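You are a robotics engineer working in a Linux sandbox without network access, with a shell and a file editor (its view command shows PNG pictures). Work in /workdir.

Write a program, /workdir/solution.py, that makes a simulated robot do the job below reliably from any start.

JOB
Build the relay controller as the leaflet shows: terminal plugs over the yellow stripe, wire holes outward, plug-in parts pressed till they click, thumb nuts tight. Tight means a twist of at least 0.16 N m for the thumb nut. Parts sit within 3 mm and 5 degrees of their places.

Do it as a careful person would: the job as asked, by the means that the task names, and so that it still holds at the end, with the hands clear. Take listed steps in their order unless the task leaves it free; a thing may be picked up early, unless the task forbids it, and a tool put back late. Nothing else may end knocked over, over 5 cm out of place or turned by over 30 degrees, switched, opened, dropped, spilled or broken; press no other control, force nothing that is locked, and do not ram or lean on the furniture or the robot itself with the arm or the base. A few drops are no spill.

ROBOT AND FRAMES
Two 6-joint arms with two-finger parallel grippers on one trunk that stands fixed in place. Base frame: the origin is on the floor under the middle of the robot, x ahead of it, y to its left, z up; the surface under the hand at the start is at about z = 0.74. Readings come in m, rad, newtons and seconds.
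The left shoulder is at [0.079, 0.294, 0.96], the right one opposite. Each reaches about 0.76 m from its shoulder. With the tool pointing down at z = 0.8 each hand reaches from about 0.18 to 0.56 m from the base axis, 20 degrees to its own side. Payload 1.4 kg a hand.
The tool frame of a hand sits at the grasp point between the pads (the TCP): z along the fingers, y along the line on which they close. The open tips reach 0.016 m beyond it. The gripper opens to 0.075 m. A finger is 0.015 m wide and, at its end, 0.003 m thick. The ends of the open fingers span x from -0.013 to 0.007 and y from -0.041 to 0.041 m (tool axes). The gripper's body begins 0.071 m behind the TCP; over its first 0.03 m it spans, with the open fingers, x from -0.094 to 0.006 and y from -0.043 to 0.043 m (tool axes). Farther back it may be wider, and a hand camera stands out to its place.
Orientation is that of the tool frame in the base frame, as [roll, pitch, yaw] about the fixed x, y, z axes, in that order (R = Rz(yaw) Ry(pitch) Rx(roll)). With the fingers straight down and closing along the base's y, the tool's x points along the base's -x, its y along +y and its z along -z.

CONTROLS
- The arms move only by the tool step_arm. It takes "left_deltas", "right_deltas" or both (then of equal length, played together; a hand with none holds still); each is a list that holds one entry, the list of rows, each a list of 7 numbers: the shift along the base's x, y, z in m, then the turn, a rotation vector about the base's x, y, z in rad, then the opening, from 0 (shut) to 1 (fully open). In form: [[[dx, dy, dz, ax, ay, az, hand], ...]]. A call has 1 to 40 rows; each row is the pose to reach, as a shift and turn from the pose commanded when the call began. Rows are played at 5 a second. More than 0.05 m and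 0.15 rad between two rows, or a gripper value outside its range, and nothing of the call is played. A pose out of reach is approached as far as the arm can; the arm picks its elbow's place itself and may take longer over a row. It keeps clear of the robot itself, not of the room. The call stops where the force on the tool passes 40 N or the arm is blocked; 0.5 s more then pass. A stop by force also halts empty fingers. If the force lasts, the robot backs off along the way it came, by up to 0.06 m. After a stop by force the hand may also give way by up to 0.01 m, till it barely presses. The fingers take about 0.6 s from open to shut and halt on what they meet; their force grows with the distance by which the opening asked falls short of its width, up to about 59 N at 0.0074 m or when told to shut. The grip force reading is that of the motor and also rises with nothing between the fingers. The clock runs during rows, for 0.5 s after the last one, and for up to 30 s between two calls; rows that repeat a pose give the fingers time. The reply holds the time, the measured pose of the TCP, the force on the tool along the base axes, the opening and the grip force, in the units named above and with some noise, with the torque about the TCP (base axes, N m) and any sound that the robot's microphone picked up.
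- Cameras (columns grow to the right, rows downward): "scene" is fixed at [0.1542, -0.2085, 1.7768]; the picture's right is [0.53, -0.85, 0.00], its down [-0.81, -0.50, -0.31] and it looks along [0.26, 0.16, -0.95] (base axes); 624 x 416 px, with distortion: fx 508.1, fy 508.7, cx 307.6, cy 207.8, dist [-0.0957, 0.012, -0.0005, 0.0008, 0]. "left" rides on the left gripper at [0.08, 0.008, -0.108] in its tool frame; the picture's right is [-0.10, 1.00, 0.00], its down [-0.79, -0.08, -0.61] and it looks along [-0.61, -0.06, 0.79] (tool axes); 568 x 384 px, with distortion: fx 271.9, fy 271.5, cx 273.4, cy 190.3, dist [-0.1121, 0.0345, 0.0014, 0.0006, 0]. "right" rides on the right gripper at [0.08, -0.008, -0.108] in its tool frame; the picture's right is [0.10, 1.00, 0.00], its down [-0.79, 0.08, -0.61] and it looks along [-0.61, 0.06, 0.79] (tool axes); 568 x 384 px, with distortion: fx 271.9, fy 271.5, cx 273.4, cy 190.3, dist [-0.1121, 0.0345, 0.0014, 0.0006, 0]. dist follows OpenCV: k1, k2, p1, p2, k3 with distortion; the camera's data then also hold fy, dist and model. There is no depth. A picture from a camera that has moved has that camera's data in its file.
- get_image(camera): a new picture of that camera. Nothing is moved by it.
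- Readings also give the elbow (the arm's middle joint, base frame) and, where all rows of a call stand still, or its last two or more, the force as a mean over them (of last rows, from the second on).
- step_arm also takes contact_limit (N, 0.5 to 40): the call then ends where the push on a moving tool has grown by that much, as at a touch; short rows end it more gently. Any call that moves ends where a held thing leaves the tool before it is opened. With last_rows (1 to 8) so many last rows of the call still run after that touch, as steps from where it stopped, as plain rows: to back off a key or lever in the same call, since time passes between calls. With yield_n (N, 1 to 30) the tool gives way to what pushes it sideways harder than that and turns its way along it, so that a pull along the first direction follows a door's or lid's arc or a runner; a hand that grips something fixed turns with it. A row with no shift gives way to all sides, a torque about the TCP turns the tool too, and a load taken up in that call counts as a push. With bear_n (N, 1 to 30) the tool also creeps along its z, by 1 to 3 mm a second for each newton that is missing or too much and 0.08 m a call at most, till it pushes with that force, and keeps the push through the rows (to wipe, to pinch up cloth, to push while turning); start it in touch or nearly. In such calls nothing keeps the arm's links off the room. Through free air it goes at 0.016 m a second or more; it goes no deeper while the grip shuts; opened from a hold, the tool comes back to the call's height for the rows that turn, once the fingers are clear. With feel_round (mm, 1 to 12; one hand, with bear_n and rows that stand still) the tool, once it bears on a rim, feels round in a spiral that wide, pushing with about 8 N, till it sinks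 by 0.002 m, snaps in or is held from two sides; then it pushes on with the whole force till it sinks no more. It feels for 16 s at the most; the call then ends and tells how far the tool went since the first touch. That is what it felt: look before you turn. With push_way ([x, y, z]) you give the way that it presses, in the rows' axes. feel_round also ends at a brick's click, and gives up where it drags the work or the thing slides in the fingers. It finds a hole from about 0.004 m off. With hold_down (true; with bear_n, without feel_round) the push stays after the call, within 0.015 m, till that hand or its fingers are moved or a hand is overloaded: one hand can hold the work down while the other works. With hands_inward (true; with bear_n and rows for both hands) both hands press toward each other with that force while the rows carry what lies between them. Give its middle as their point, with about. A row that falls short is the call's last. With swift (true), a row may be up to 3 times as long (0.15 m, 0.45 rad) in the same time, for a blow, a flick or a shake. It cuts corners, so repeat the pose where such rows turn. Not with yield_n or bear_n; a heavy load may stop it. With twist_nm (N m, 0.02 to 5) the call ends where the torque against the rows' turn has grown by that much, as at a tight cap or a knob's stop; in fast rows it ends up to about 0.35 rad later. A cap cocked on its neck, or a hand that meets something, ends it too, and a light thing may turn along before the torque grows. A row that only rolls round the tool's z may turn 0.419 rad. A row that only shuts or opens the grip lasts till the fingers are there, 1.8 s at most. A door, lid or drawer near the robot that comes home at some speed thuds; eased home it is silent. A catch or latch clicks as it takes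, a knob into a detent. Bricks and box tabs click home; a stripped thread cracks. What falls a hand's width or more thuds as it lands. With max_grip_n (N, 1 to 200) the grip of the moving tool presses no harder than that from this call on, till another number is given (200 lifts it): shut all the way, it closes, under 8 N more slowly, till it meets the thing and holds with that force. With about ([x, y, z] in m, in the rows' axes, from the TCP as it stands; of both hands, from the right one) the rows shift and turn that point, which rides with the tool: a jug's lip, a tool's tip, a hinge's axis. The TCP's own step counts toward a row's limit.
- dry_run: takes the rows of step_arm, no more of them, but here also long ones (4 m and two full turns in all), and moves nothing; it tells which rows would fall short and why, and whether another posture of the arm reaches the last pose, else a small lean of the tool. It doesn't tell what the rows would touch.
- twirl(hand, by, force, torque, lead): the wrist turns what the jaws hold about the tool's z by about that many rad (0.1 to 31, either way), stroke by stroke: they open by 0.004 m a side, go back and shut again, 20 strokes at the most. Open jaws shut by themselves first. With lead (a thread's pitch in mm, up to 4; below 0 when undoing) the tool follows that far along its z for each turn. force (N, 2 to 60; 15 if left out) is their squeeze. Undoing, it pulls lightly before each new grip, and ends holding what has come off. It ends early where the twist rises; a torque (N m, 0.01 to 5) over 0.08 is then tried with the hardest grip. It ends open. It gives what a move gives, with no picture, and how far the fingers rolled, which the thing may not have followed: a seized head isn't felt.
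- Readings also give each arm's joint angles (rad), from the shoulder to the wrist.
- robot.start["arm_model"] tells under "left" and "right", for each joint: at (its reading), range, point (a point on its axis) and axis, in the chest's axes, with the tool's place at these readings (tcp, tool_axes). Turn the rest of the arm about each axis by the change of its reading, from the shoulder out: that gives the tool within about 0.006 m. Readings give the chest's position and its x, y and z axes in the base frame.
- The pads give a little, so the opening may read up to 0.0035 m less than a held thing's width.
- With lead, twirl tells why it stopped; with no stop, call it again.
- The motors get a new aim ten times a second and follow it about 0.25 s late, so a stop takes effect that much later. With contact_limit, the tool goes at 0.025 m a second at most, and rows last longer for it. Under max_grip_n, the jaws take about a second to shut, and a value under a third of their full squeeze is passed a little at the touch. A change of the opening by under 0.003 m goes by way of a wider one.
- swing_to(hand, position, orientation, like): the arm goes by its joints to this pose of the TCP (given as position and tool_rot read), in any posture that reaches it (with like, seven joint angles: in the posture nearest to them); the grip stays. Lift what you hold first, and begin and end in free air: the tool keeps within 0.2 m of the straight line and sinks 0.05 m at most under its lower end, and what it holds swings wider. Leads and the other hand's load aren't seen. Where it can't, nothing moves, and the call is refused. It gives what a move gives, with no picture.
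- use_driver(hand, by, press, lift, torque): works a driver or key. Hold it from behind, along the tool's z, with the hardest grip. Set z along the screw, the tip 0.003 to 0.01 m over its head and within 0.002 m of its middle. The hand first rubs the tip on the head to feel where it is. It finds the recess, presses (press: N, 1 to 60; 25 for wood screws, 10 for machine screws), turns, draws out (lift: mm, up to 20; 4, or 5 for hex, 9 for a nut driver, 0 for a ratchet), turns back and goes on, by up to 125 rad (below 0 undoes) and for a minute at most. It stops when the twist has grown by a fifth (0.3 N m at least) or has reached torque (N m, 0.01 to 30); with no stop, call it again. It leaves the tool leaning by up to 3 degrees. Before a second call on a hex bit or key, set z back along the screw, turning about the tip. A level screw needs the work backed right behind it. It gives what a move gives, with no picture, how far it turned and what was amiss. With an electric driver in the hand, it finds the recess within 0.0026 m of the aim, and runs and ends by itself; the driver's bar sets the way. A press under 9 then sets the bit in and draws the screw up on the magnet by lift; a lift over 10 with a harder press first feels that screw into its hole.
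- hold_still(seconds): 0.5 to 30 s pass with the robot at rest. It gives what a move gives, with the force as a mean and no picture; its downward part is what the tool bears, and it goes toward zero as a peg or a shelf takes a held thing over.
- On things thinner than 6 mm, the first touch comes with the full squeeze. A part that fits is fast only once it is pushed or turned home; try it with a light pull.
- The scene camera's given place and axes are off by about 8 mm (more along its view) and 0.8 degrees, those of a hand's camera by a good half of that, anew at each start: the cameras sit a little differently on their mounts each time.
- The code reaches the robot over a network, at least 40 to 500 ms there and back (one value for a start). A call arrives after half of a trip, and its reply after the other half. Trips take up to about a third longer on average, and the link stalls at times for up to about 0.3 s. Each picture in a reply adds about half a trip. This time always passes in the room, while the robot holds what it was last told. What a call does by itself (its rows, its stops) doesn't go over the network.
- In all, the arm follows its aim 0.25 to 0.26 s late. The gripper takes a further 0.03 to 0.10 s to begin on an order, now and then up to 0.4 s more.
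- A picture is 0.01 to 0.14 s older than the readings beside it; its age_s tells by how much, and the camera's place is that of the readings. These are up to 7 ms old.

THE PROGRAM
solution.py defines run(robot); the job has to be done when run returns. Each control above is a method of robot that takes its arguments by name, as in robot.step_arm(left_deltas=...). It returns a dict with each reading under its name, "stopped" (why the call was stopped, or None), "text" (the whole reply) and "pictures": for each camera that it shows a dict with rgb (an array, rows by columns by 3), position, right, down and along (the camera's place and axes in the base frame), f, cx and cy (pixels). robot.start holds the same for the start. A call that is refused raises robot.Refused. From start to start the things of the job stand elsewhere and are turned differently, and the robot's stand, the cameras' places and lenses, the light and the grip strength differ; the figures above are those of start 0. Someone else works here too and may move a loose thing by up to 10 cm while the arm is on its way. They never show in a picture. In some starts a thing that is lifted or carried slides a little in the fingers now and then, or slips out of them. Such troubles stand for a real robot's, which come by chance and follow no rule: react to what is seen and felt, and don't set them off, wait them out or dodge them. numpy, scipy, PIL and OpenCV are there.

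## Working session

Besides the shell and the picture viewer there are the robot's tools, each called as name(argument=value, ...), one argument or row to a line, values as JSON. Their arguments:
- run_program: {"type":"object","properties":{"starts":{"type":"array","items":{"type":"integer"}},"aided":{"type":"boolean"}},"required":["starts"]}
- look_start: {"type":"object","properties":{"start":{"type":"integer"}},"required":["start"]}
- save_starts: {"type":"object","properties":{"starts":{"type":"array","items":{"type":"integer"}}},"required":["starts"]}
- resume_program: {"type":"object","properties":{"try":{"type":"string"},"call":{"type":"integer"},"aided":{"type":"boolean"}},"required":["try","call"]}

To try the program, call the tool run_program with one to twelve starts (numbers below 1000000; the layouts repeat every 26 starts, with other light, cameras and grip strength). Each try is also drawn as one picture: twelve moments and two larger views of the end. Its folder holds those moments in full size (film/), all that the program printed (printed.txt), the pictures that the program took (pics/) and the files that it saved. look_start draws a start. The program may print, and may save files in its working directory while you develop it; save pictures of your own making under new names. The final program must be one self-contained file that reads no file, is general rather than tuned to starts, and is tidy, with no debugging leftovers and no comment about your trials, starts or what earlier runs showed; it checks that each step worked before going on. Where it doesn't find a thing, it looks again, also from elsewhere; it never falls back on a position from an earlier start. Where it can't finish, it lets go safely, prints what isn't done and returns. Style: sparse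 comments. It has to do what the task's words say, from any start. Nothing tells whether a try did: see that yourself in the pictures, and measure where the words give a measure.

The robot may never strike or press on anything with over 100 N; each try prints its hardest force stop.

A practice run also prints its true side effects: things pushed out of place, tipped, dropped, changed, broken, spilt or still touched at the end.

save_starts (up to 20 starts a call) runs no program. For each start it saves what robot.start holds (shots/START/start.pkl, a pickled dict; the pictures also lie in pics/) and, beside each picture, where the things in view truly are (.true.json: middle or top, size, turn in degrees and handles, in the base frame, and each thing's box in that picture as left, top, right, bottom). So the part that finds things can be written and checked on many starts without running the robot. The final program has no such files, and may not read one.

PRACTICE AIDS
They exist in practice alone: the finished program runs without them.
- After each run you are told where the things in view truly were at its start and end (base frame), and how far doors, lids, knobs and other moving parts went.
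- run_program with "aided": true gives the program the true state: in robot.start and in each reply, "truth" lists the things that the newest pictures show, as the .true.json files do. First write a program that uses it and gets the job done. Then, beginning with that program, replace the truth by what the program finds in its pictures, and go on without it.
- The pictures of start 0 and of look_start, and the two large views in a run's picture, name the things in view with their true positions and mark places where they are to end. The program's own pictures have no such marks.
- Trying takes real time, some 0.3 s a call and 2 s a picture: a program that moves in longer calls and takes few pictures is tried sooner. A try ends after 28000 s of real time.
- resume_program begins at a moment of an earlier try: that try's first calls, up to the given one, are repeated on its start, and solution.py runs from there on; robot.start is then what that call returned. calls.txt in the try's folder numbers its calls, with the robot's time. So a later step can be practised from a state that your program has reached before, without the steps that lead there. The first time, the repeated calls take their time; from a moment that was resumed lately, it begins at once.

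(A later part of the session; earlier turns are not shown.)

```bash
cd /workdir; ls runs | tail -8; wc -l src/*.py; for s in 0 2 16; do echo == $s; cat runs/012_start$s/printed.txt | tail -5; wc -l runs/012_start$s/trace.txt; done
```

```text
011_start11
011_start21
012_start0
012_start11
012_start16
012_start19
012_start2
012_start21
  159 src/10_kin.py
  439 src/20_vision.py
  206 src/30_models.py
  152 src/35_calib.py
  200 src/40_arm.py
  165 src/50_find.py
  163 src/55_bench.py
  199 src/60_plan.py
  274 src/70_job.py
 1957 total
== 0
Not done: cover
wall 775 calls 720 cpu 46
249 runs/012_start0/trace.txt
== 2
Not done: thumb nut
wall 1880 calls 1814 cpu 64
516 runs/012_start2/trace.txt
== 16
Not done: short spacer
wall 410 calls 367 cpu 34
139 runs/012_start16/trace.txt
```

```bash
cd /workdir; cat src/70_job.py
```

```text
# ---------------------------------------------------------------- handling parts

SQUEEZE = 45
PLUMB = spread((1e-5, 1e-5, 0.003), 1e-4)


def track(bench, arm, part, doubt=FLAT):
    """Brings a part's pose up to date from where the hand is."""
    shot = bench.look(arm)
    others = neighbours([bench.fixture, *bench.things(part)], part.centre)
    T, share = fit_pose([shot], part.kind.shape, part.T, (6, 3, 2), doubt, others)
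    rating = share * part.kind.paint.rating([shot], T, others)
    trace('track', shot.share, rating, mmdeg(offset_of(T, part.T)))
    if rating < 0.15:
        raise Mishap(f"the {part.kind.name} isn't where it was")
    part.T = T


def sense(bench, grip, grounded=False):
    """Looks how a held part sits in the fingers: it may have shifted along the ground, or else slid down."""
    arm, kind = grip.arm, grip.part.kind
    if abs(arm.width - grip.span) > 0.005:
        raise Mishap(f"the {kind.name} isn't in the fingers")
    shot = bench.look(arm, [(kind.shape, grip.T)])
    across = arm.tool[:3, 1]
    ahead = unit(np.cross(across, EZ))
    axes = np.kron(np.eye(2), np.column_stack([ahead, across, np.cross(ahead, across)]))
    doubt = spread((0.002, 0.001, 0.0001) if grounded else (0.0001, 0.0005, 0.002), (0.004, 0.03, 0.01))
    T, share = fit_pose([shot], kind.shape, grip.T, (6, 3, 2), axes @ doubt @ axes.T)
    trace('sense', shot.share, share, kind.paint.rating([shot], T), mmdeg(offset_of(inv(arm.tool) @ T, inv(grip.hold))), T)
    grip.hold = inv(T) @ arm.tool
    return shot


def pick(bench, grip):
    arm, part, kind = grip.arm, grip.part, grip.part.kind
    tool = part.T @ grip.hold
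    depth = apply(part.T, kind.paint.points)[:, 2].max() - apply(tool, gripper_probes(grip.span))[:, 2].min()
    arm.opening = grip.span + 2 * grip.gap
    bench.go(arm, arm.lifted(arm.calibration.joints(tool), depth + 0.018)[-1])
    drift = np.zeros(3)
    for _ in range(4):
        track(bench, arm, part)
        tool = part.T @ grip.hold
        down = arm.lifted(arm.joints(pose(p=-drift) @ tool), depth + 0.01)[::-1]
        arm.follow(np.vstack([arm.q, down]), 0.15)
        miss = apply(arm.tool, PINCH) - apply(tool, PINCH)
        trace('down', miss @ tool[:3, :3] * 1e3)
        if miss[2] < 0.005 and norm(miss) < 0.007:
            break
        drift += 0.7 * miss * (1, 1, 0)
        arm.follow(arm.lifted(arm.q, 0.015), 0.3)
    else:
        raise Mishap(f"the fingers don't get round the {kind.name}")
    track(bench, arm, part)
    for _ in range(3):
        tool = part.T @ grip.hold
        miss = (apply(arm.tool, PINCH) - apply(tool, PINCH)) @ tool[:3, :3]
        trace('miss', miss * 1e3)
        if (abs(miss) < (0.002, 0.003, 0.002)).all():
            break
        arm.glide(tool, 0.04)
    arm.grip(0, max_grip_n=200 if kind.large else SQUEEZE)
    trace('gripped', arm.width * 1e3, grip.span * 1e3)
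    seat = inv(arm.tool) @ part.T
    across = unit(EY - seat[:3, 2] * seat[1, 2]) if kind.round and grip.axis < 2 else seat[:3, grip.axis]
    pinch = apply(seat, kind.pinch if grip.axis < 2 else kind.shape.centre)
    squaring = pose(rotation(np.cross(across * np.sign(across[1]), EY)), pinch * (1, 0, 1)) @ pose(p=-pinch)
    grip.hold = inv(squaring @ seat)
    sense(bench, grip, grounded=True)
    bench.parts.remove(part)
    arm.load = apply(inv(grip.hold), np.vstack([kind.paint.points, kind.shape.corners]))


def release(bench, grip, T):
    grip.arm.grip(grip.span + 2 * RELEASE_GAP)
    grip.arm.load, grip.part.T = np.zeros((0, 3)), T
    grip.arm.follow(grip.arm.lifted(grip.arm.q, 0.02), 0.2)
    bench.parts.append(grip.part)


def set_down(bench, grip, T, rest):
    arm = grip.arm
    bench.go(arm, arm.lifted(arm.calibration.joints(T @ grip.hold), 0.022)[-1])
    sense(bench, grip)
    arm.glide(raised(T, -0.003) @ grip.hold, 0.1)
    trace('set', mmdeg(offset_of(grip.T, T)))
    release(bench, grip, rest)


def dives(bench, grip, entry, count=14):
    """Lowers a held part onto its mate time after time, each time where it most likely fits; yields where it lands."""
    arm = grip.arm
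    spots = np.mgrid[-14:15, -14:15, :1][..., 0].transpose(1, 2, 0) * 0.5 * MM
    belief, drift = (1 + (norm(spots) / 0.002) ** 2) ** -2, np.zeros(3)
    for attempt in range(count):
        spot = spots.reshape(-1, 3)[ndimage.gaussian_filter(belief, 2).argmax()]
        target = pose(p=spot - drift) @ entry
        if attempt:
            arm.follow(arm.lifted(arm.q, max(entry[2, 3] - grip.T[2, 3], 0) + 0.006), 0.2)
        arm.settle(raised(target, 0.007) @ grip.hold)
        if attempt % 3 == 0:
            sense(bench, grip)
        trace('over', mmdeg(offset_of(grip.T, target)))
        arm.follow(np.vstack([arm.q, arm.joints(np.array([raised(target, z) @ grip.hold for z in (0.004, -0.009)]))]), 0.06)
        landed = grip.T[:3, 3] - entry[:3, 3]
        trace('dive', attempt, spot[:2] * 1e3, drift[:2] * 1e3, landed * 1e3)
        yield landed
        landed = landed * (1, 1, 0)
        belief *= 1 - 0.85 * np.exp(-(norm(spots - landed) / 0.0017) ** 4)
        drift += (landed - spot) / min(attempt + 1.5, 3)


def lower(bench, grip, goal):
    """Slides a part down its studs."""
    arm = grip.arm
    arm.glide(raised(goal, -0.004) @ grip.hold)
    for newtons in (5, 8, 12, 0):
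        trace('lowered', mmdeg(offset_of(grip.T, goal)))
        if grip.T[2, 3] - goal[2, 3] < 0.0015 or not newtons:
            break
        arm.push(newtons, grip.T[:3, 3])
        arm.settle(raised(goal, -0.004) @ grip.hold)
    sense(bench, grip)
    return norm(grip.T[:3, 3] - goal[:3, 3]) < 0.004


def press(grip, goal):
    """Presses a part into its socket, harder each time, till it clicks."""
    for newtons in (10, 17, 24, 32):
        grip.arm.push(newtons, grip.T[:3, 3])
        trace('press', newtons, mmdeg(offset_of(grip.T, goal)), grip.arm.heard)
        if "snap" in grip.arm.heard or "click" in grip.arm.heard:
            return True
    return False


def stroke_of(arm, place, hold):
    """The longest run of a nut's poses, turning clockwise, that the arm can follow with this hold."""
    poses = pose(p=place) @ turn(2, -np.arange(144) * 5 * DEG)
    runs, count = ndimage.label(arm.strain(poses @ hold) < 1.5)
    return poses[runs == 1 + np.bincount(runs)[1:].argmax()] if count else poses[:0]


def turn_nut(arm, tools, speed, newtons):
    """Turns what the fingers hold along these poses, bearing down a little."""
    aims = arm.paced(np.vstack([arm.q, arm.joints(tools)]), speed)
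    aims += [arm.bearing(q, -newtons * EZ, apply(tools[0], PINCH)) for q in aims]
    arm.play(aims, swift=True)


def start_nut(grip, entry):
    """Gives a nut its first turn and tries with a light pull whether the thread has caught."""
    arm = grip.arm
    place = np.r_[entry[:2, 3], grip.T[2, 3]]
    turn_nut(arm, stroke_of(arm, place, grip.hold) @ grip.hold, 1.0, 3)
    before = grip.T
    arm.glide(raised(arm.tool, 0.012), 0.1)
    trace('started', before, grip.T, arm.heard)
    return grip.T[2, 3] - before[2, 3] < 0.004


def tighten(bench, arm, part):
    """Runs a started nut down, stroke by stroke."""
    tilts = np.array([0, 10, -10, 20, -20]) * DEG
    holds = tool_pose(0.0115 * EZ, 0, tilts) @ inv(TO_PINCH)
    hold = max(holds, key=lambda hold: len(stroke_of(arm, part.T[:3, 3], hold)) - 40 * abs(hold[2, 0]))
    for n in range(30):
        tools = stroke_of(arm, part.T[:3, 3], hold) @ hold
        arm.grip(0.044)
        arm.follow(np.vstack([arm.q, arm.joints(tools[::-1])]), 2.2, swift=True)
        track(bench, arm, part, PLUMB)
        trace('back', mmdeg(offset_of(arm.tool, tools[0])), part.T[2, 3] * 1e3)
        arm.grip(0, max_grip_n=12)
        turn_nut(arm, tools, 1.8, 1)
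        lag = inverse(arm.hand, arm.aim) - arm.q
        trace('stroke', len(tools) * 5, arm.width * 1e3, mmdeg(offset_of(arm.tool, tools[-1])), lag * 1e3, np.array(arm.robot.last[arm.hand + '_moment']) * 100, arm.heard)
        if part.T[2, 3] < STACK_Z[NUT] + 0.001 and abs(lag[5]) > 0.02:
            break
    arm.grip(0.044)
    arm.follow(np.vstack([arm.q, arm.joints(tools[:-20:-1])]), 2.2, swift=True)
    arm.grip(0, max_grip_n=200)
    centre = pose(p=part.T[:3, 3]); start = arm.tool
    for angle in (0.02, 0.04, 0.06, 0.09, 0.12, 0.16, 0.2, 0.3, 0.45, 0.7)[:4 if len(bench.fitted(NUT)) % 2 else 10]:
        arm.play(arm.joints(centre @ turn(2, -angle) @ inv(centre) @ start)[None].repeat(2, 0))
        lag = inverse(arm.hand, arm.aim) - arm.q
        trace('final', angle, offset_of(arm.tool, start)[5], lag * 1e3, np.array(arm.robot.last[arm.hand + '_moment']) * 100, arm.heard)
    arm.grip(0.044)


def fit(bench, grip, goal):
    arm, part, kind = grip.arm, grip.part, grip.part.kind
    plugs_in = kind.name in SOCKETS
    entry = raised(goal, RIM_Z - SEAT_Z if plugs_in else STUD_TOP - goal[2, 3])
    if kind is NUT:
        entry = stroke_of(arm, entry[:3, 3], grip.hold)[0]
    bench.go(arm, arm.lifted(arm.calibration.joints(entry @ grip.hold), 0.018)[-1])
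    sense(bench, grip)
    arm.heard = ""
    for landed in dives(bench, grip, entry):
        if kind is NUT:
            if (landed[2] < -0.0007 or norm(landed[:2]) < 0.0013) and start_nut(grip, entry):
                arm.load, part.T = np.zeros((0, 3)), raised(entry, -0.002)
                bench.parts.append(part)
                tighten(bench, arm, part)
                break
        elif landed[2] < -0.003 and (press(grip, goal) if plugs_in else lower(bench, grip, goal)):
            release(bench, grip, goal)
            break
    else:
        return False
    part.fitted = True
    return True


# ---------------------------------------------------------------- the job

def open_goals(bench, kind):
    if kind.name in SOCKETS:
        board = bench.fitted(BOARD)[0].T
        goals = [board @ shift(x * MM, y * MM, SEAT_Z) for x, y in SOCKETS[kind.name]]
    else:
        goals = [shift(x, y, STACK_Z[kind]) for x, y in ([(0, 0)] if kind.large else STUDS)]
    return [T for T in goals if all(norm(T[:2, 3] - part.T[:2, 3]) > 0.01 for part in bench.fitted(kind))]


def look_around(bench, kind, place):
    near = TABLE_AREA[norm((TABLE_AREA - place)[:, :2]) < 0.13]
    bench.search([kind], bench.survey(near, 4), near)


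def advance(bench, kind):
    """Takes one part of this kind a step further."""
    if not bench.loose(kind):
        bench.search([kind], bench.survey(TABLE_AREA, 16), TABLE_AREA)
        return
    plan = Plan(bench, kind, open_goals(bench, kind))
    part = min(bench.loose(kind), key=lambda part: plan.taking(part).cost)
    if not bench.inspect(part):
        bench.parts.remove(part)
        look_around(bench, kind, part.centre)
        return
    grip = plan.taking(part)
    arm = grip.arm
    trace('====', kind.name, arm.hand, grip.cost, grip.gap, part.T, part.T @ grip.hold)
    try:
        pick(bench, grip)
        goal, cost = plan.fitting(arm, grip.hold, grip.span, bench.terrain())
        T, rest, detour = plan.leaving(grip)
        trace('goal', goal, cost, T, detour)
        if cost > detour or not fit(bench, grip, goal):
            set_down(bench, grip, T, rest)
    except Mishap as mishap:
        trace('MISHAP', mishap)
        arm.load = np.zeros((0, 3))
        arm.grip(grip.span + 2 * grip.gap)
        if part not in bench.parts:
            look_around(bench, kind, arm.tool[:3, 3])


def run(robot):
    bench = Bench(robot)
    bench.take_stock()
    for kind in ORDER:
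        for _ in range(3 * kind.count + 6):
            if open_goals(bench, kind):
                advance(bench, kind)
        if open_goals(bench, kind):
            print("Not done:", kind.name)
            break
    bench.survey(np.array([[0, 0, 0.05]]), 2)
    bench.park()
```

```bash
cd /workdir; cat src/40_arm.py src/55_bench.py
```

```text
# ---------------------------------------------------------------- the arms

class Mishap(Exception):
    """A step didn't go as meant."""


class Arm:
    """One arm with its camera. Poses are in the mat's frame, but for aim and reading, which are the motors' own."""

    FRICTION = np.array([5, 13, 10, 7, 7, 7]) * 1e-3
    BULK = np.array([[85, 0, -115], [0, 0, 0], [-44, 40, -85], [-44, -40, -85], [-80, 0, -85]]) * MM
    TRUNK = np.array([0.09, 0.18, 0.165, 0.165, 0.16])
    STIFFNESS = np.array([80, 80, 80, 10, 10, 10])
    SHAKE = np.array([-1.5, 1.55, -1.45, 1.3, -1.2, 1.05, -0.9, 0])

    def __init__(self, robot, hand, site):
        self.robot, self.hand, self.heard = robot, hand, ""
        self.take(robot.start)
        self.aim, self.adrift = self.reading, False
        self.opening, self.load, self.trim = FULL_OPENING, np.zeros((0, 3)), np.eye(4)
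        self.calibration = Calibration(hand, site)
        picture = robot.start["pictures"][hand]
        self.camera = HandCamera(self.calibration, inv(self.reading) @ Shot(picture).T)
        self.camera.find_mount([picture])
        self.rest = inverse(hand, tool_pose([0.27, 0.47 * SIDE[hand], 0.98], 0.4 * SIDE[hand]))

    def take(self, reply):
        hand, side = self.hand, SIDE[self.hand]
        self.reading = pose(Rotation.from_euler("xyz", reply[hand + "_tool_rot"]).as_matrix(), reply[hand + "_position"])
        a = reply[hand + "_joint angles"]
        angles = [-side * a[0], a[1], a[3] - np.pi / 2, a[4], side * (a[5] - np.pi / 2), -side * a[6]]
        self.q = (angles + inverse(hand, self.reading)) / 2
        self.width, self.force = reply[hand + "_grip_width"], np.array(reply[hand + "_ft_force"])
        self.text, self.stopped = reply["text"].lower(), reply.get("stopped")
        self.heard += "".join(line for line in self.text.splitlines() if line.startswith("heard"))

    @property
    def tool(self):
        return self.calibration.tool(self.q) @ self.trim

    def joints(self, T):
        return self.calibration.joints(T @ inv(self.trim))

    def room(self, q):
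        """Roughly how far the hand stays from the trunk."""
        T = forward(self.hand, q)
        return (T[..., 0, :3] @ self.BULK.T + T[..., 0, 3:] - self.TRUNK).min(-1)

    def strain(self, T):
        """A cost for tool poses that grows toward the arm's limits; infinite where they can't be reached."""
        q = self.calibration.joints(T)
        margin = np.minimum(joint_margin(q), 4 * self.room(q))
        return np.where(margin > 0.03, np.interp(margin, (0.03, 0.12, 0.35, 1), (2, 0.6, 0.1, 0)), np.inf)

    def allows(self, path):
        """Asks the robot whether a path near the trunk keeps clear of it."""
        if self.room(path).min() > 0.09:
            return True
        path = path[np.unique(np.linspace(0, len(path) - 1, 36).astype(int))]
        rows = np.c_[offset_of(forward(self.hand, path), self.aim), np.full(len(path), self.opening / FULL_OPENING)]
        try:
            return "fall short" not in self.robot.dry_run(**{self.hand + "_deltas": [rows.tolist()]})["text"]
        except self.robot.Refused:
            return False

    def reaches(self, T, height):
        """Whether the hand can come down to this pose from that far above."""
        down = self.lifted(self.calibration.joints(T), height)[::-1]
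        if self.room(down).min() > 0.09:
            return True
        return self.allows(np.vstack([self.arc(self.q, down[0], 1.0), down]))

    @staticmethod
    def arc(start, goal, bulge):
        share = np.linspace(0, 1, 2 + int((abs(goal - start).max() + bulge / 2) / 0.03))[:, None]
        return start + share * (goal - start) + bulge * np.sqrt(share * (1 - share)) * [0, 0.5, -0.7, 0.1, 0, 0]

    @staticmethod
    def row_lengths(starts, ends):
        steps = offset_of(ends, starts)
        return np.maximum(norm(steps[:, :3]) / 0.047, norm(steps[:, 3:]) / 0.142)

    def call(self, name, **arguments):
        try:
            self.take(getattr(self.robot, name)(**arguments))
        except self.robot.Refused as refusal:
            raise Mishap(f"the robot refused: {refusal}") from None

    def play(self, aims, **options):
        """Plays aims for the joints as rows; False if the call was cut short."""
        poses = forward(self.hand, np.clip(aims, Q_LOW + 0.015, Q_HIGH - 0.015))
        starts = np.concatenate([[self.aim], poses[:-1]])
        counts = 1 + (self.row_lengths(starts, poses) / (3.1 if options.get("swift") else 1.04)).astype(int)
        poses = np.array([blend(A, B, (k + 1) / n) for A, B, n in zip(starts, poses, counts) for k in range(n)])
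        for some in np.array_split(poses, 1 + (len(poses) - 1) // 40):
            rows = np.c_[offset_of(some, self.aim), np.full(len(some), self.opening / FULL_OPENING)]
            self.call("step_arm", **{self.hand + "_deltas": [rows.tolist()]}, **options)
            if self.stopped or "out of reach" in self.text or "robot's body" in self.text:
                trace("CUT", self.stopped, self.text[-200:].replace(chr(10), ' '))
                self.aim, self.adrift = self.reading, True
                return False
            self.aim = some[-1]
        return True

    def paced(self, path, speed):
        """Aims along a path that start and end gently, and lead by as much as friction holds the joints back."""
        poses = forward(self.hand, path)
        way = np.r_[0, np.cumsum(self.row_lengths(poses[:-1], poses[1:]) + 1e-9)]
        for n in itertools.count(1):
            paces = np.minimum(speed, 0.4 * np.minimum(np.arange(n, 0, -1), np.arange(n) + 1))
            if paces.sum() >= way[-1]:
                break
        stations = np.cumsum(paces) * way[-1] / paces.sum()
        aims, lead = np.column_stack([np.interp(stations, way, a) for a in path.T]), 0
        for k, step in enumerate(np.diff(aims, axis=0, prepend=path[:1])):
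            lead = np.clip(lead + 4 * step, -self.FRICTION, self.FRICTION)
            aims[k] += 0.85 * lead
        return aims

    def follow(self, path, speed=1.0, **options):
        return self.play(self.paced(path, speed), **options)

    def lifted(self, q, height):
        """A path straight up, or back from the shoulder where the arm is stretched."""
        n = 1 + int(height / 0.015)
        path = [q]
        for _ in range(n):
            T = forward(self.hand, path[-1])
            up = inverse(self.hand, raised(T, height / n))
            if joint_margin(up) < min(0.03, joint_margin(q)):
                up = path[-1] - np.eye(6)[1] * height / n / norm((T[:3, 3] - shoulder(self.hand))[:2])
            path.append(up)

    def route(self, start, goal, terrain, bulge):
        probes = np.vstack([gripper_probes(max(self.width, self.opening)), self.load])
        ends = self.calibration.tool(np.array([start, goal]))[:, 2, 3]
        for height in np.arange(ends.min(), 0.3 + ends.max(), 0.012):
            up, down = (self.lifted(q, max(height - z, 0)) for q, z in zip((start, goal), ends))
            across = self.arc(up[-1], down[-1], bulge)
            if terrain.clearance(self.calibration.tool(across), probes, 0.014).min() > 0.02:
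                break
        return np.vstack([up, across, down[::-1]])

    def travel(self, goal, terrain, speed=1.0):
        """Goes to these joint angles over everything that is in the way."""
        if self.adrift:
            self.regain(terrain)
        self.trim = np.eye(4)
        for bulge in (0, 0.5, 1.0):
            path = self.route(self.q, goal, terrain, bulge)
            if self.allows(path):
                break
        if not self.follow(path, speed):
            raise Mishap(f"the {self.hand} arm was held up: {self.stopped}")

    def regain(self, terrain):
        """Rises to free air and sets the aim anew, since a stop leaves it unknown."""
        low = 0.02 - terrain.clearance(self.tool, np.vstack([gripper_probes(self.width), self.load]), 0.01)
        if low > 0:
            self.follow(self.lifted(self.q, low + 0.008), 0.6)
        q = np.clip(self.q, Q_LOW + 0.04, Q_HIGH - 0.04)
        T, side = forward(self.hand, q), SIDE[self.hand]
        like = [-side * q[0], q[1], 0, q[2] + np.pi / 2, q[3], side * q[4] + np.pi / 2, -side * q[5]]
        self.call("swing_to", hand=self.hand, position=T[:3, 3].tolist(), like=[float(a) for a in like],
                  orientation=Rotation.from_matrix(T[:3, :3]).as_euler("xyz").tolist())
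        self.aim, self.adrift = T, False

    def line(self, T):
        start = self.tool
        return np.vstack([self.q, self.joints(np.array([blend(start, T, k / 8) for k in range(1, 9)]))])

    def glide(self, T, speed=0.15):
        return self.follow(self.line(T), speed)

    def settle(self, T):
        """Goes to a pose close by, in free air, and shakes the friction out of the joints."""
        path = self.line(T)
        return self.play(np.vstack([self.paced(path, 0.3), path[-1] + self.SHAKE[:, None] * self.FRICTION]))

    def bearing(self, q, force, point):
        """How far the aims have to lead the joints for such a force at this point."""
        J = lever(point - self.calibration.tool(q)[:3, 3]) @ self.calibration.joint_slopes(q)
        return force @ J[:3] / self.STIFFNESS

    def push(self, newtons, point):
        """Presses straight down on what the hand touches, rocking it a little, and eases off again."""
        down = np.array([0.3, 0.6, 0.85, 1, 1, 1, 1, 1, 0.6, 0.25, 0.08])
        rock = np.zeros((len(down), 2))
        rock[3:7] = (0.1, 0), (-0.1, 0), (0, 0.1), (0, -0.1)
        return self.play(self.q + self.bearing(self.q, newtons * np.c_[rock, -down], point))

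    def grip(self, opening, **options):
        self.opening = min(opening, FULL_OPENING)
        return self.play([self.q] * (5 if opening == 0 else 2), **options)

    def picture(self):
        return self.robot.get_image(camera=self.hand)["pictures"][self.hand]


# ---------------------------------------------------------------- keeping track of the table

TABLE_AREA = np.array([(x, y, 0.005) for x in np.arange(-0.13, 0.38, 0.035) for y in np.arange(-0.51, 0.52, 0.035)
                       if x < 0.3 or abs(y) > 0.15])


class Outlooks:
    """The postures from which an arm can look over the table."""

    def __init__(self, arm, terrain):
        bearing, out, z, roll, tilt = (a.ravel() for a in np.meshgrid(
            np.arange(-70, 41, 11) * DEG * SIDE[arm.hand], np.arange(0.24, 0.62, 0.05), (0.083, 0.12, 0.2),
            np.arange(-105, 106, 30) * DEG, np.array([-20, 0, 25]) * DEG))
        T = tool_pose(np.zeros(3), bearing + roll, tilt)
        T[:, :2, 3] = np.c_[out * np.cos(bearing), out * np.sin(bearing)] + shoulder(arm.hand)[:2]
        T = inv(arm.calibration.site) @ T
        T[:, 2, 3] = z
        T = T[arm.strain(T) < 1.2]
        self.tools = T[terrain.clearance(T, gripper_probes(FULL_OPENING)[::7], 0.03) > 0.03]
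        self.cameras = self.tools @ arm.camera.mount
        self.frame = Shot(arm.robot.start["pictures"][arm.hand])
        self.frame.blocked = ndimage.maximum_filter(gripper_mask(self.frame, arm.camera.mount, FULL_OPENING), 31)

    def quality(self, points):
        out = np.zeros((len(self.tools), len(points)), np.float32)
        for k, point in enumerate(points):
            ray = point - self.cameras[:, :3, 3]
            uv = self.frame.pixels(np.einsum("ni,nij->nj", ray, self.cameras[:, :3, :3]))
            out[:, k] = (self.frame.shows(uv, 18 if len(points) > 1 else 45) * np.interp(norm(ray), (0.15, 0.33, 0.65), (1, 0.7, 0))
                         * np.interp(-unit(ray)[:, 2], (0.4, 0.65, 0.85, 1), (0, 1, 1, 0.7)))
        return out

    def unhidden(self, point, terrain):
        line = point + np.arange(0.015, 0.13, 0.006)[:, None, None] * unit(self.cameras[:, :3, 3] - point)
        return (line[..., 2] > terrain.height(line)).all(0)


class Bench:
    """What is known of the things on the table, and the looking that keeps it up to date."""

    def __init__(self, robot):
        scene = Shot(robot.start["pictures"]["scene"])
        scene.balance()
        site, _ = match_mat(scene, shift(0.38, 0, 0.748), 0.25, np.arange(-10, 11, 2) * DEG)
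        self.arms = [Arm(robot, hand, site) for hand in HANDS]
        self.parts, self.busy, self.terrains = [], None, {}
        self.fixture = (FIXTURE, np.eye(4))
        self.floor = Terrain([self.fixture])
        self.leaflets = [(LEAFLET, shift(0.25, y, TABLE_Z) @ turn(1, -LEAFLET_SLOPE)) for y in (-0.07, 0.08)]
        self.fixed = Terrain(self.leaflets, self.floor)
        for arm in self.arms:
            arm.camera.locate(robot.start["pictures"][arm.hand], arm.q, arm.width, [self.fixture], [])
            arm.travel(arm.rest, self.fixed)
        self.outlooks = [Outlooks(arm, self.fixed) for arm in self.arms]

    def things(self, but=None):
        return [(part.kind.shape, part.T) for part in self.parts if part is not but]

    def fitted(self, kind):
        return [part for part in self.parts if part.kind is kind and part.fitted]

    def loose(self, kind):
        return [part for part in self.parts if part.kind is kind and not part.fitted]

    def terrain(self, but=None):
        key = b"".join(T.tobytes() for _, T in self.things(but))
        if key not in self.terrains:
            self.terrains = dict(list(self.terrains.items())[-1:] + [(key, Terrain(self.things(but), self.fixed))])
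        return self.terrains[key]

    def ground(self, kind):
        """What a loose part of this kind may lie on."""
        return self.floor if kind.large else Terrain([(p.kind.shape, p.T) for p in self.parts if p.kind.large], self.floor)

    def park(self):
        if self.busy:
            self.busy.travel(self.busy.rest, self.terrain())
        self.busy = None

    def go(self, arm, q, speed=1.0):
        if arm is not self.busy:
            self.park()
        self.busy = arm
        arm.travel(q, self.terrain(), speed)

    def look(self, arm, held=()):
        """Takes a picture, and from it the tool's true pose."""
        scenery = [self.fixture] + [(BOARD.shape, part.T) for part in self.fitted(BOARD)]
        others = [thing for thing in self.things() if thing[1] is not scenery[-1][1]]
        shot = arm.camera.locate(arm.picture(), arm.q, arm.width, scenery, [*others, *held])
        arm.trim = inv(arm.calibration.tool(arm.q)) @ shot.tool
        return shot

    def survey(self, points, count, earlier=(), but=None):
        """Pictures of these points from several sides."""
        terrain, need, chosen = self.terrain(but), np.ones(len(points)), []
        quality = np.vstack([outlooks.quality(points) for outlooks in self.outlooks])
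        eyes = np.vstack([outlooks.cameras[:, :3, 3] for outlooks in self.outlooks])
        options = [(arm, T) for arm, outlooks in zip(self.arms, self.outlooks) for T in outlooks.tools]
        side = np.array([SIDE[arm.hand] for arm, _ in options])
        appeal = np.ones(len(options))
        if len(points) == 1:
            appeal *= 0.2 + np.concatenate([outlooks.unhidden(points[0], terrain) for outlooks in self.outlooks])
            appeal *= 1 + 0.2 * side * (SIDE[self.busy.hand] if self.busy else 0)
        for shot in earlier:
            appeal *= np.minimum(norm(eyes - shot.eye) / 0.2, 1)
        while len(chosen) < count and appeal.any():
            k = (quality @ need * appeal).argmax()
            appeal[k] = 0
            if self.terrain().clearance(options[k][1], gripper_probes(FULL_OPENING), 0.02) > 0.02:
                chosen.append(options[k])
                need *= 1 - 0.75 * quality[k]
                appeal *= np.minimum(norm(eyes - eyes[k]) / (0.2 if len(points) == 1 else 0.08), 1)
        shots = []
        for arm in sorted(self.arms, key=lambda arm: arm is not self.busy):
            postures = [arm.calibration.joints(T) for owner, T in chosen if owner is arm]
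            while postures:
                arm.opening = FULL_OPENING
                self.go(arm, postures.pop(np.argmin(norm(np.array(postures) - arm.q))))
                shots.append(self.look(arm))
        return shots

    def search(self, kinds, shots, points):
        """Adds the missing parts of these kinds that the pictures show among these points."""
        low, high = points.min(0) - 0.02, points.max(0) + 0.02
        evidence = Evidence(shots, low, high, self.ground(kinds[0]), self.leaflets[0][1])
        for kind in kinds:
            missing = kind.count - len(self.loose(kind) + self.fitted(kind))
            known, ground = [self.fixture, *self.things()], self.ground(kind)
            fits = []
            for place in evidence.places(kind, known)[:missing + 4]:
                if sum(rating > 0.6 for _, rating in fits) < missing:
                    fits.append(identify(kind, shots, place, ground, known + self.leaflets))
                    known += [(kind.shape, T) for T, rating in fits[-1:] if rating > 0.4]
            for T, rating in sorted(fits, key=lambda fit: -fit[1]):
                part = Part(kind, T)
                if missing and rating > 0.17 and all(norm(part.centre - p.centre) > 0.011 for p in self.parts):
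                    self.parts.append(part)
                    missing -= 1

    def take_stock(self):
        shots = self.survey(TABLE_AREA, 16)
        self.leaflets = [(LEAFLET, find_leaflet(shots))]
        self.fixed, self.terrains = Terrain(self.leaflets, self.floor), {}
        self.outlooks = [Outlooks(arm, self.fixed) for arm in self.arms]
        self.search((BOARD, COVER, *SMALL_KINDS), shots, TABLE_AREA)

    def inspect(self, part):
        """Looks closely at a part to bring its pose up to date; gives the pictures, or none if it is gone."""
        kind, shots = part.kind, []
        others = [self.fixture, *self.leaflets, *self.things(part)]
        for count in (2, 1, 1):
            place = apply(part.T, kind.patch)
            shots += self.survey(place[None], count, shots, part)
            T, rating = identify(kind, shots, place, self.ground(kind), others)
            trace("inspect", kind.name, len(shots), rating, certainty(kind, shots, T, others), T)
            if rating > 0.2:
                part.T = T
            if rating < 0.08 or (rating > 0.45 and certainty(kind, shots, T, others) > 0.12):
                break
        return shots if rating > 0.2 else []
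```

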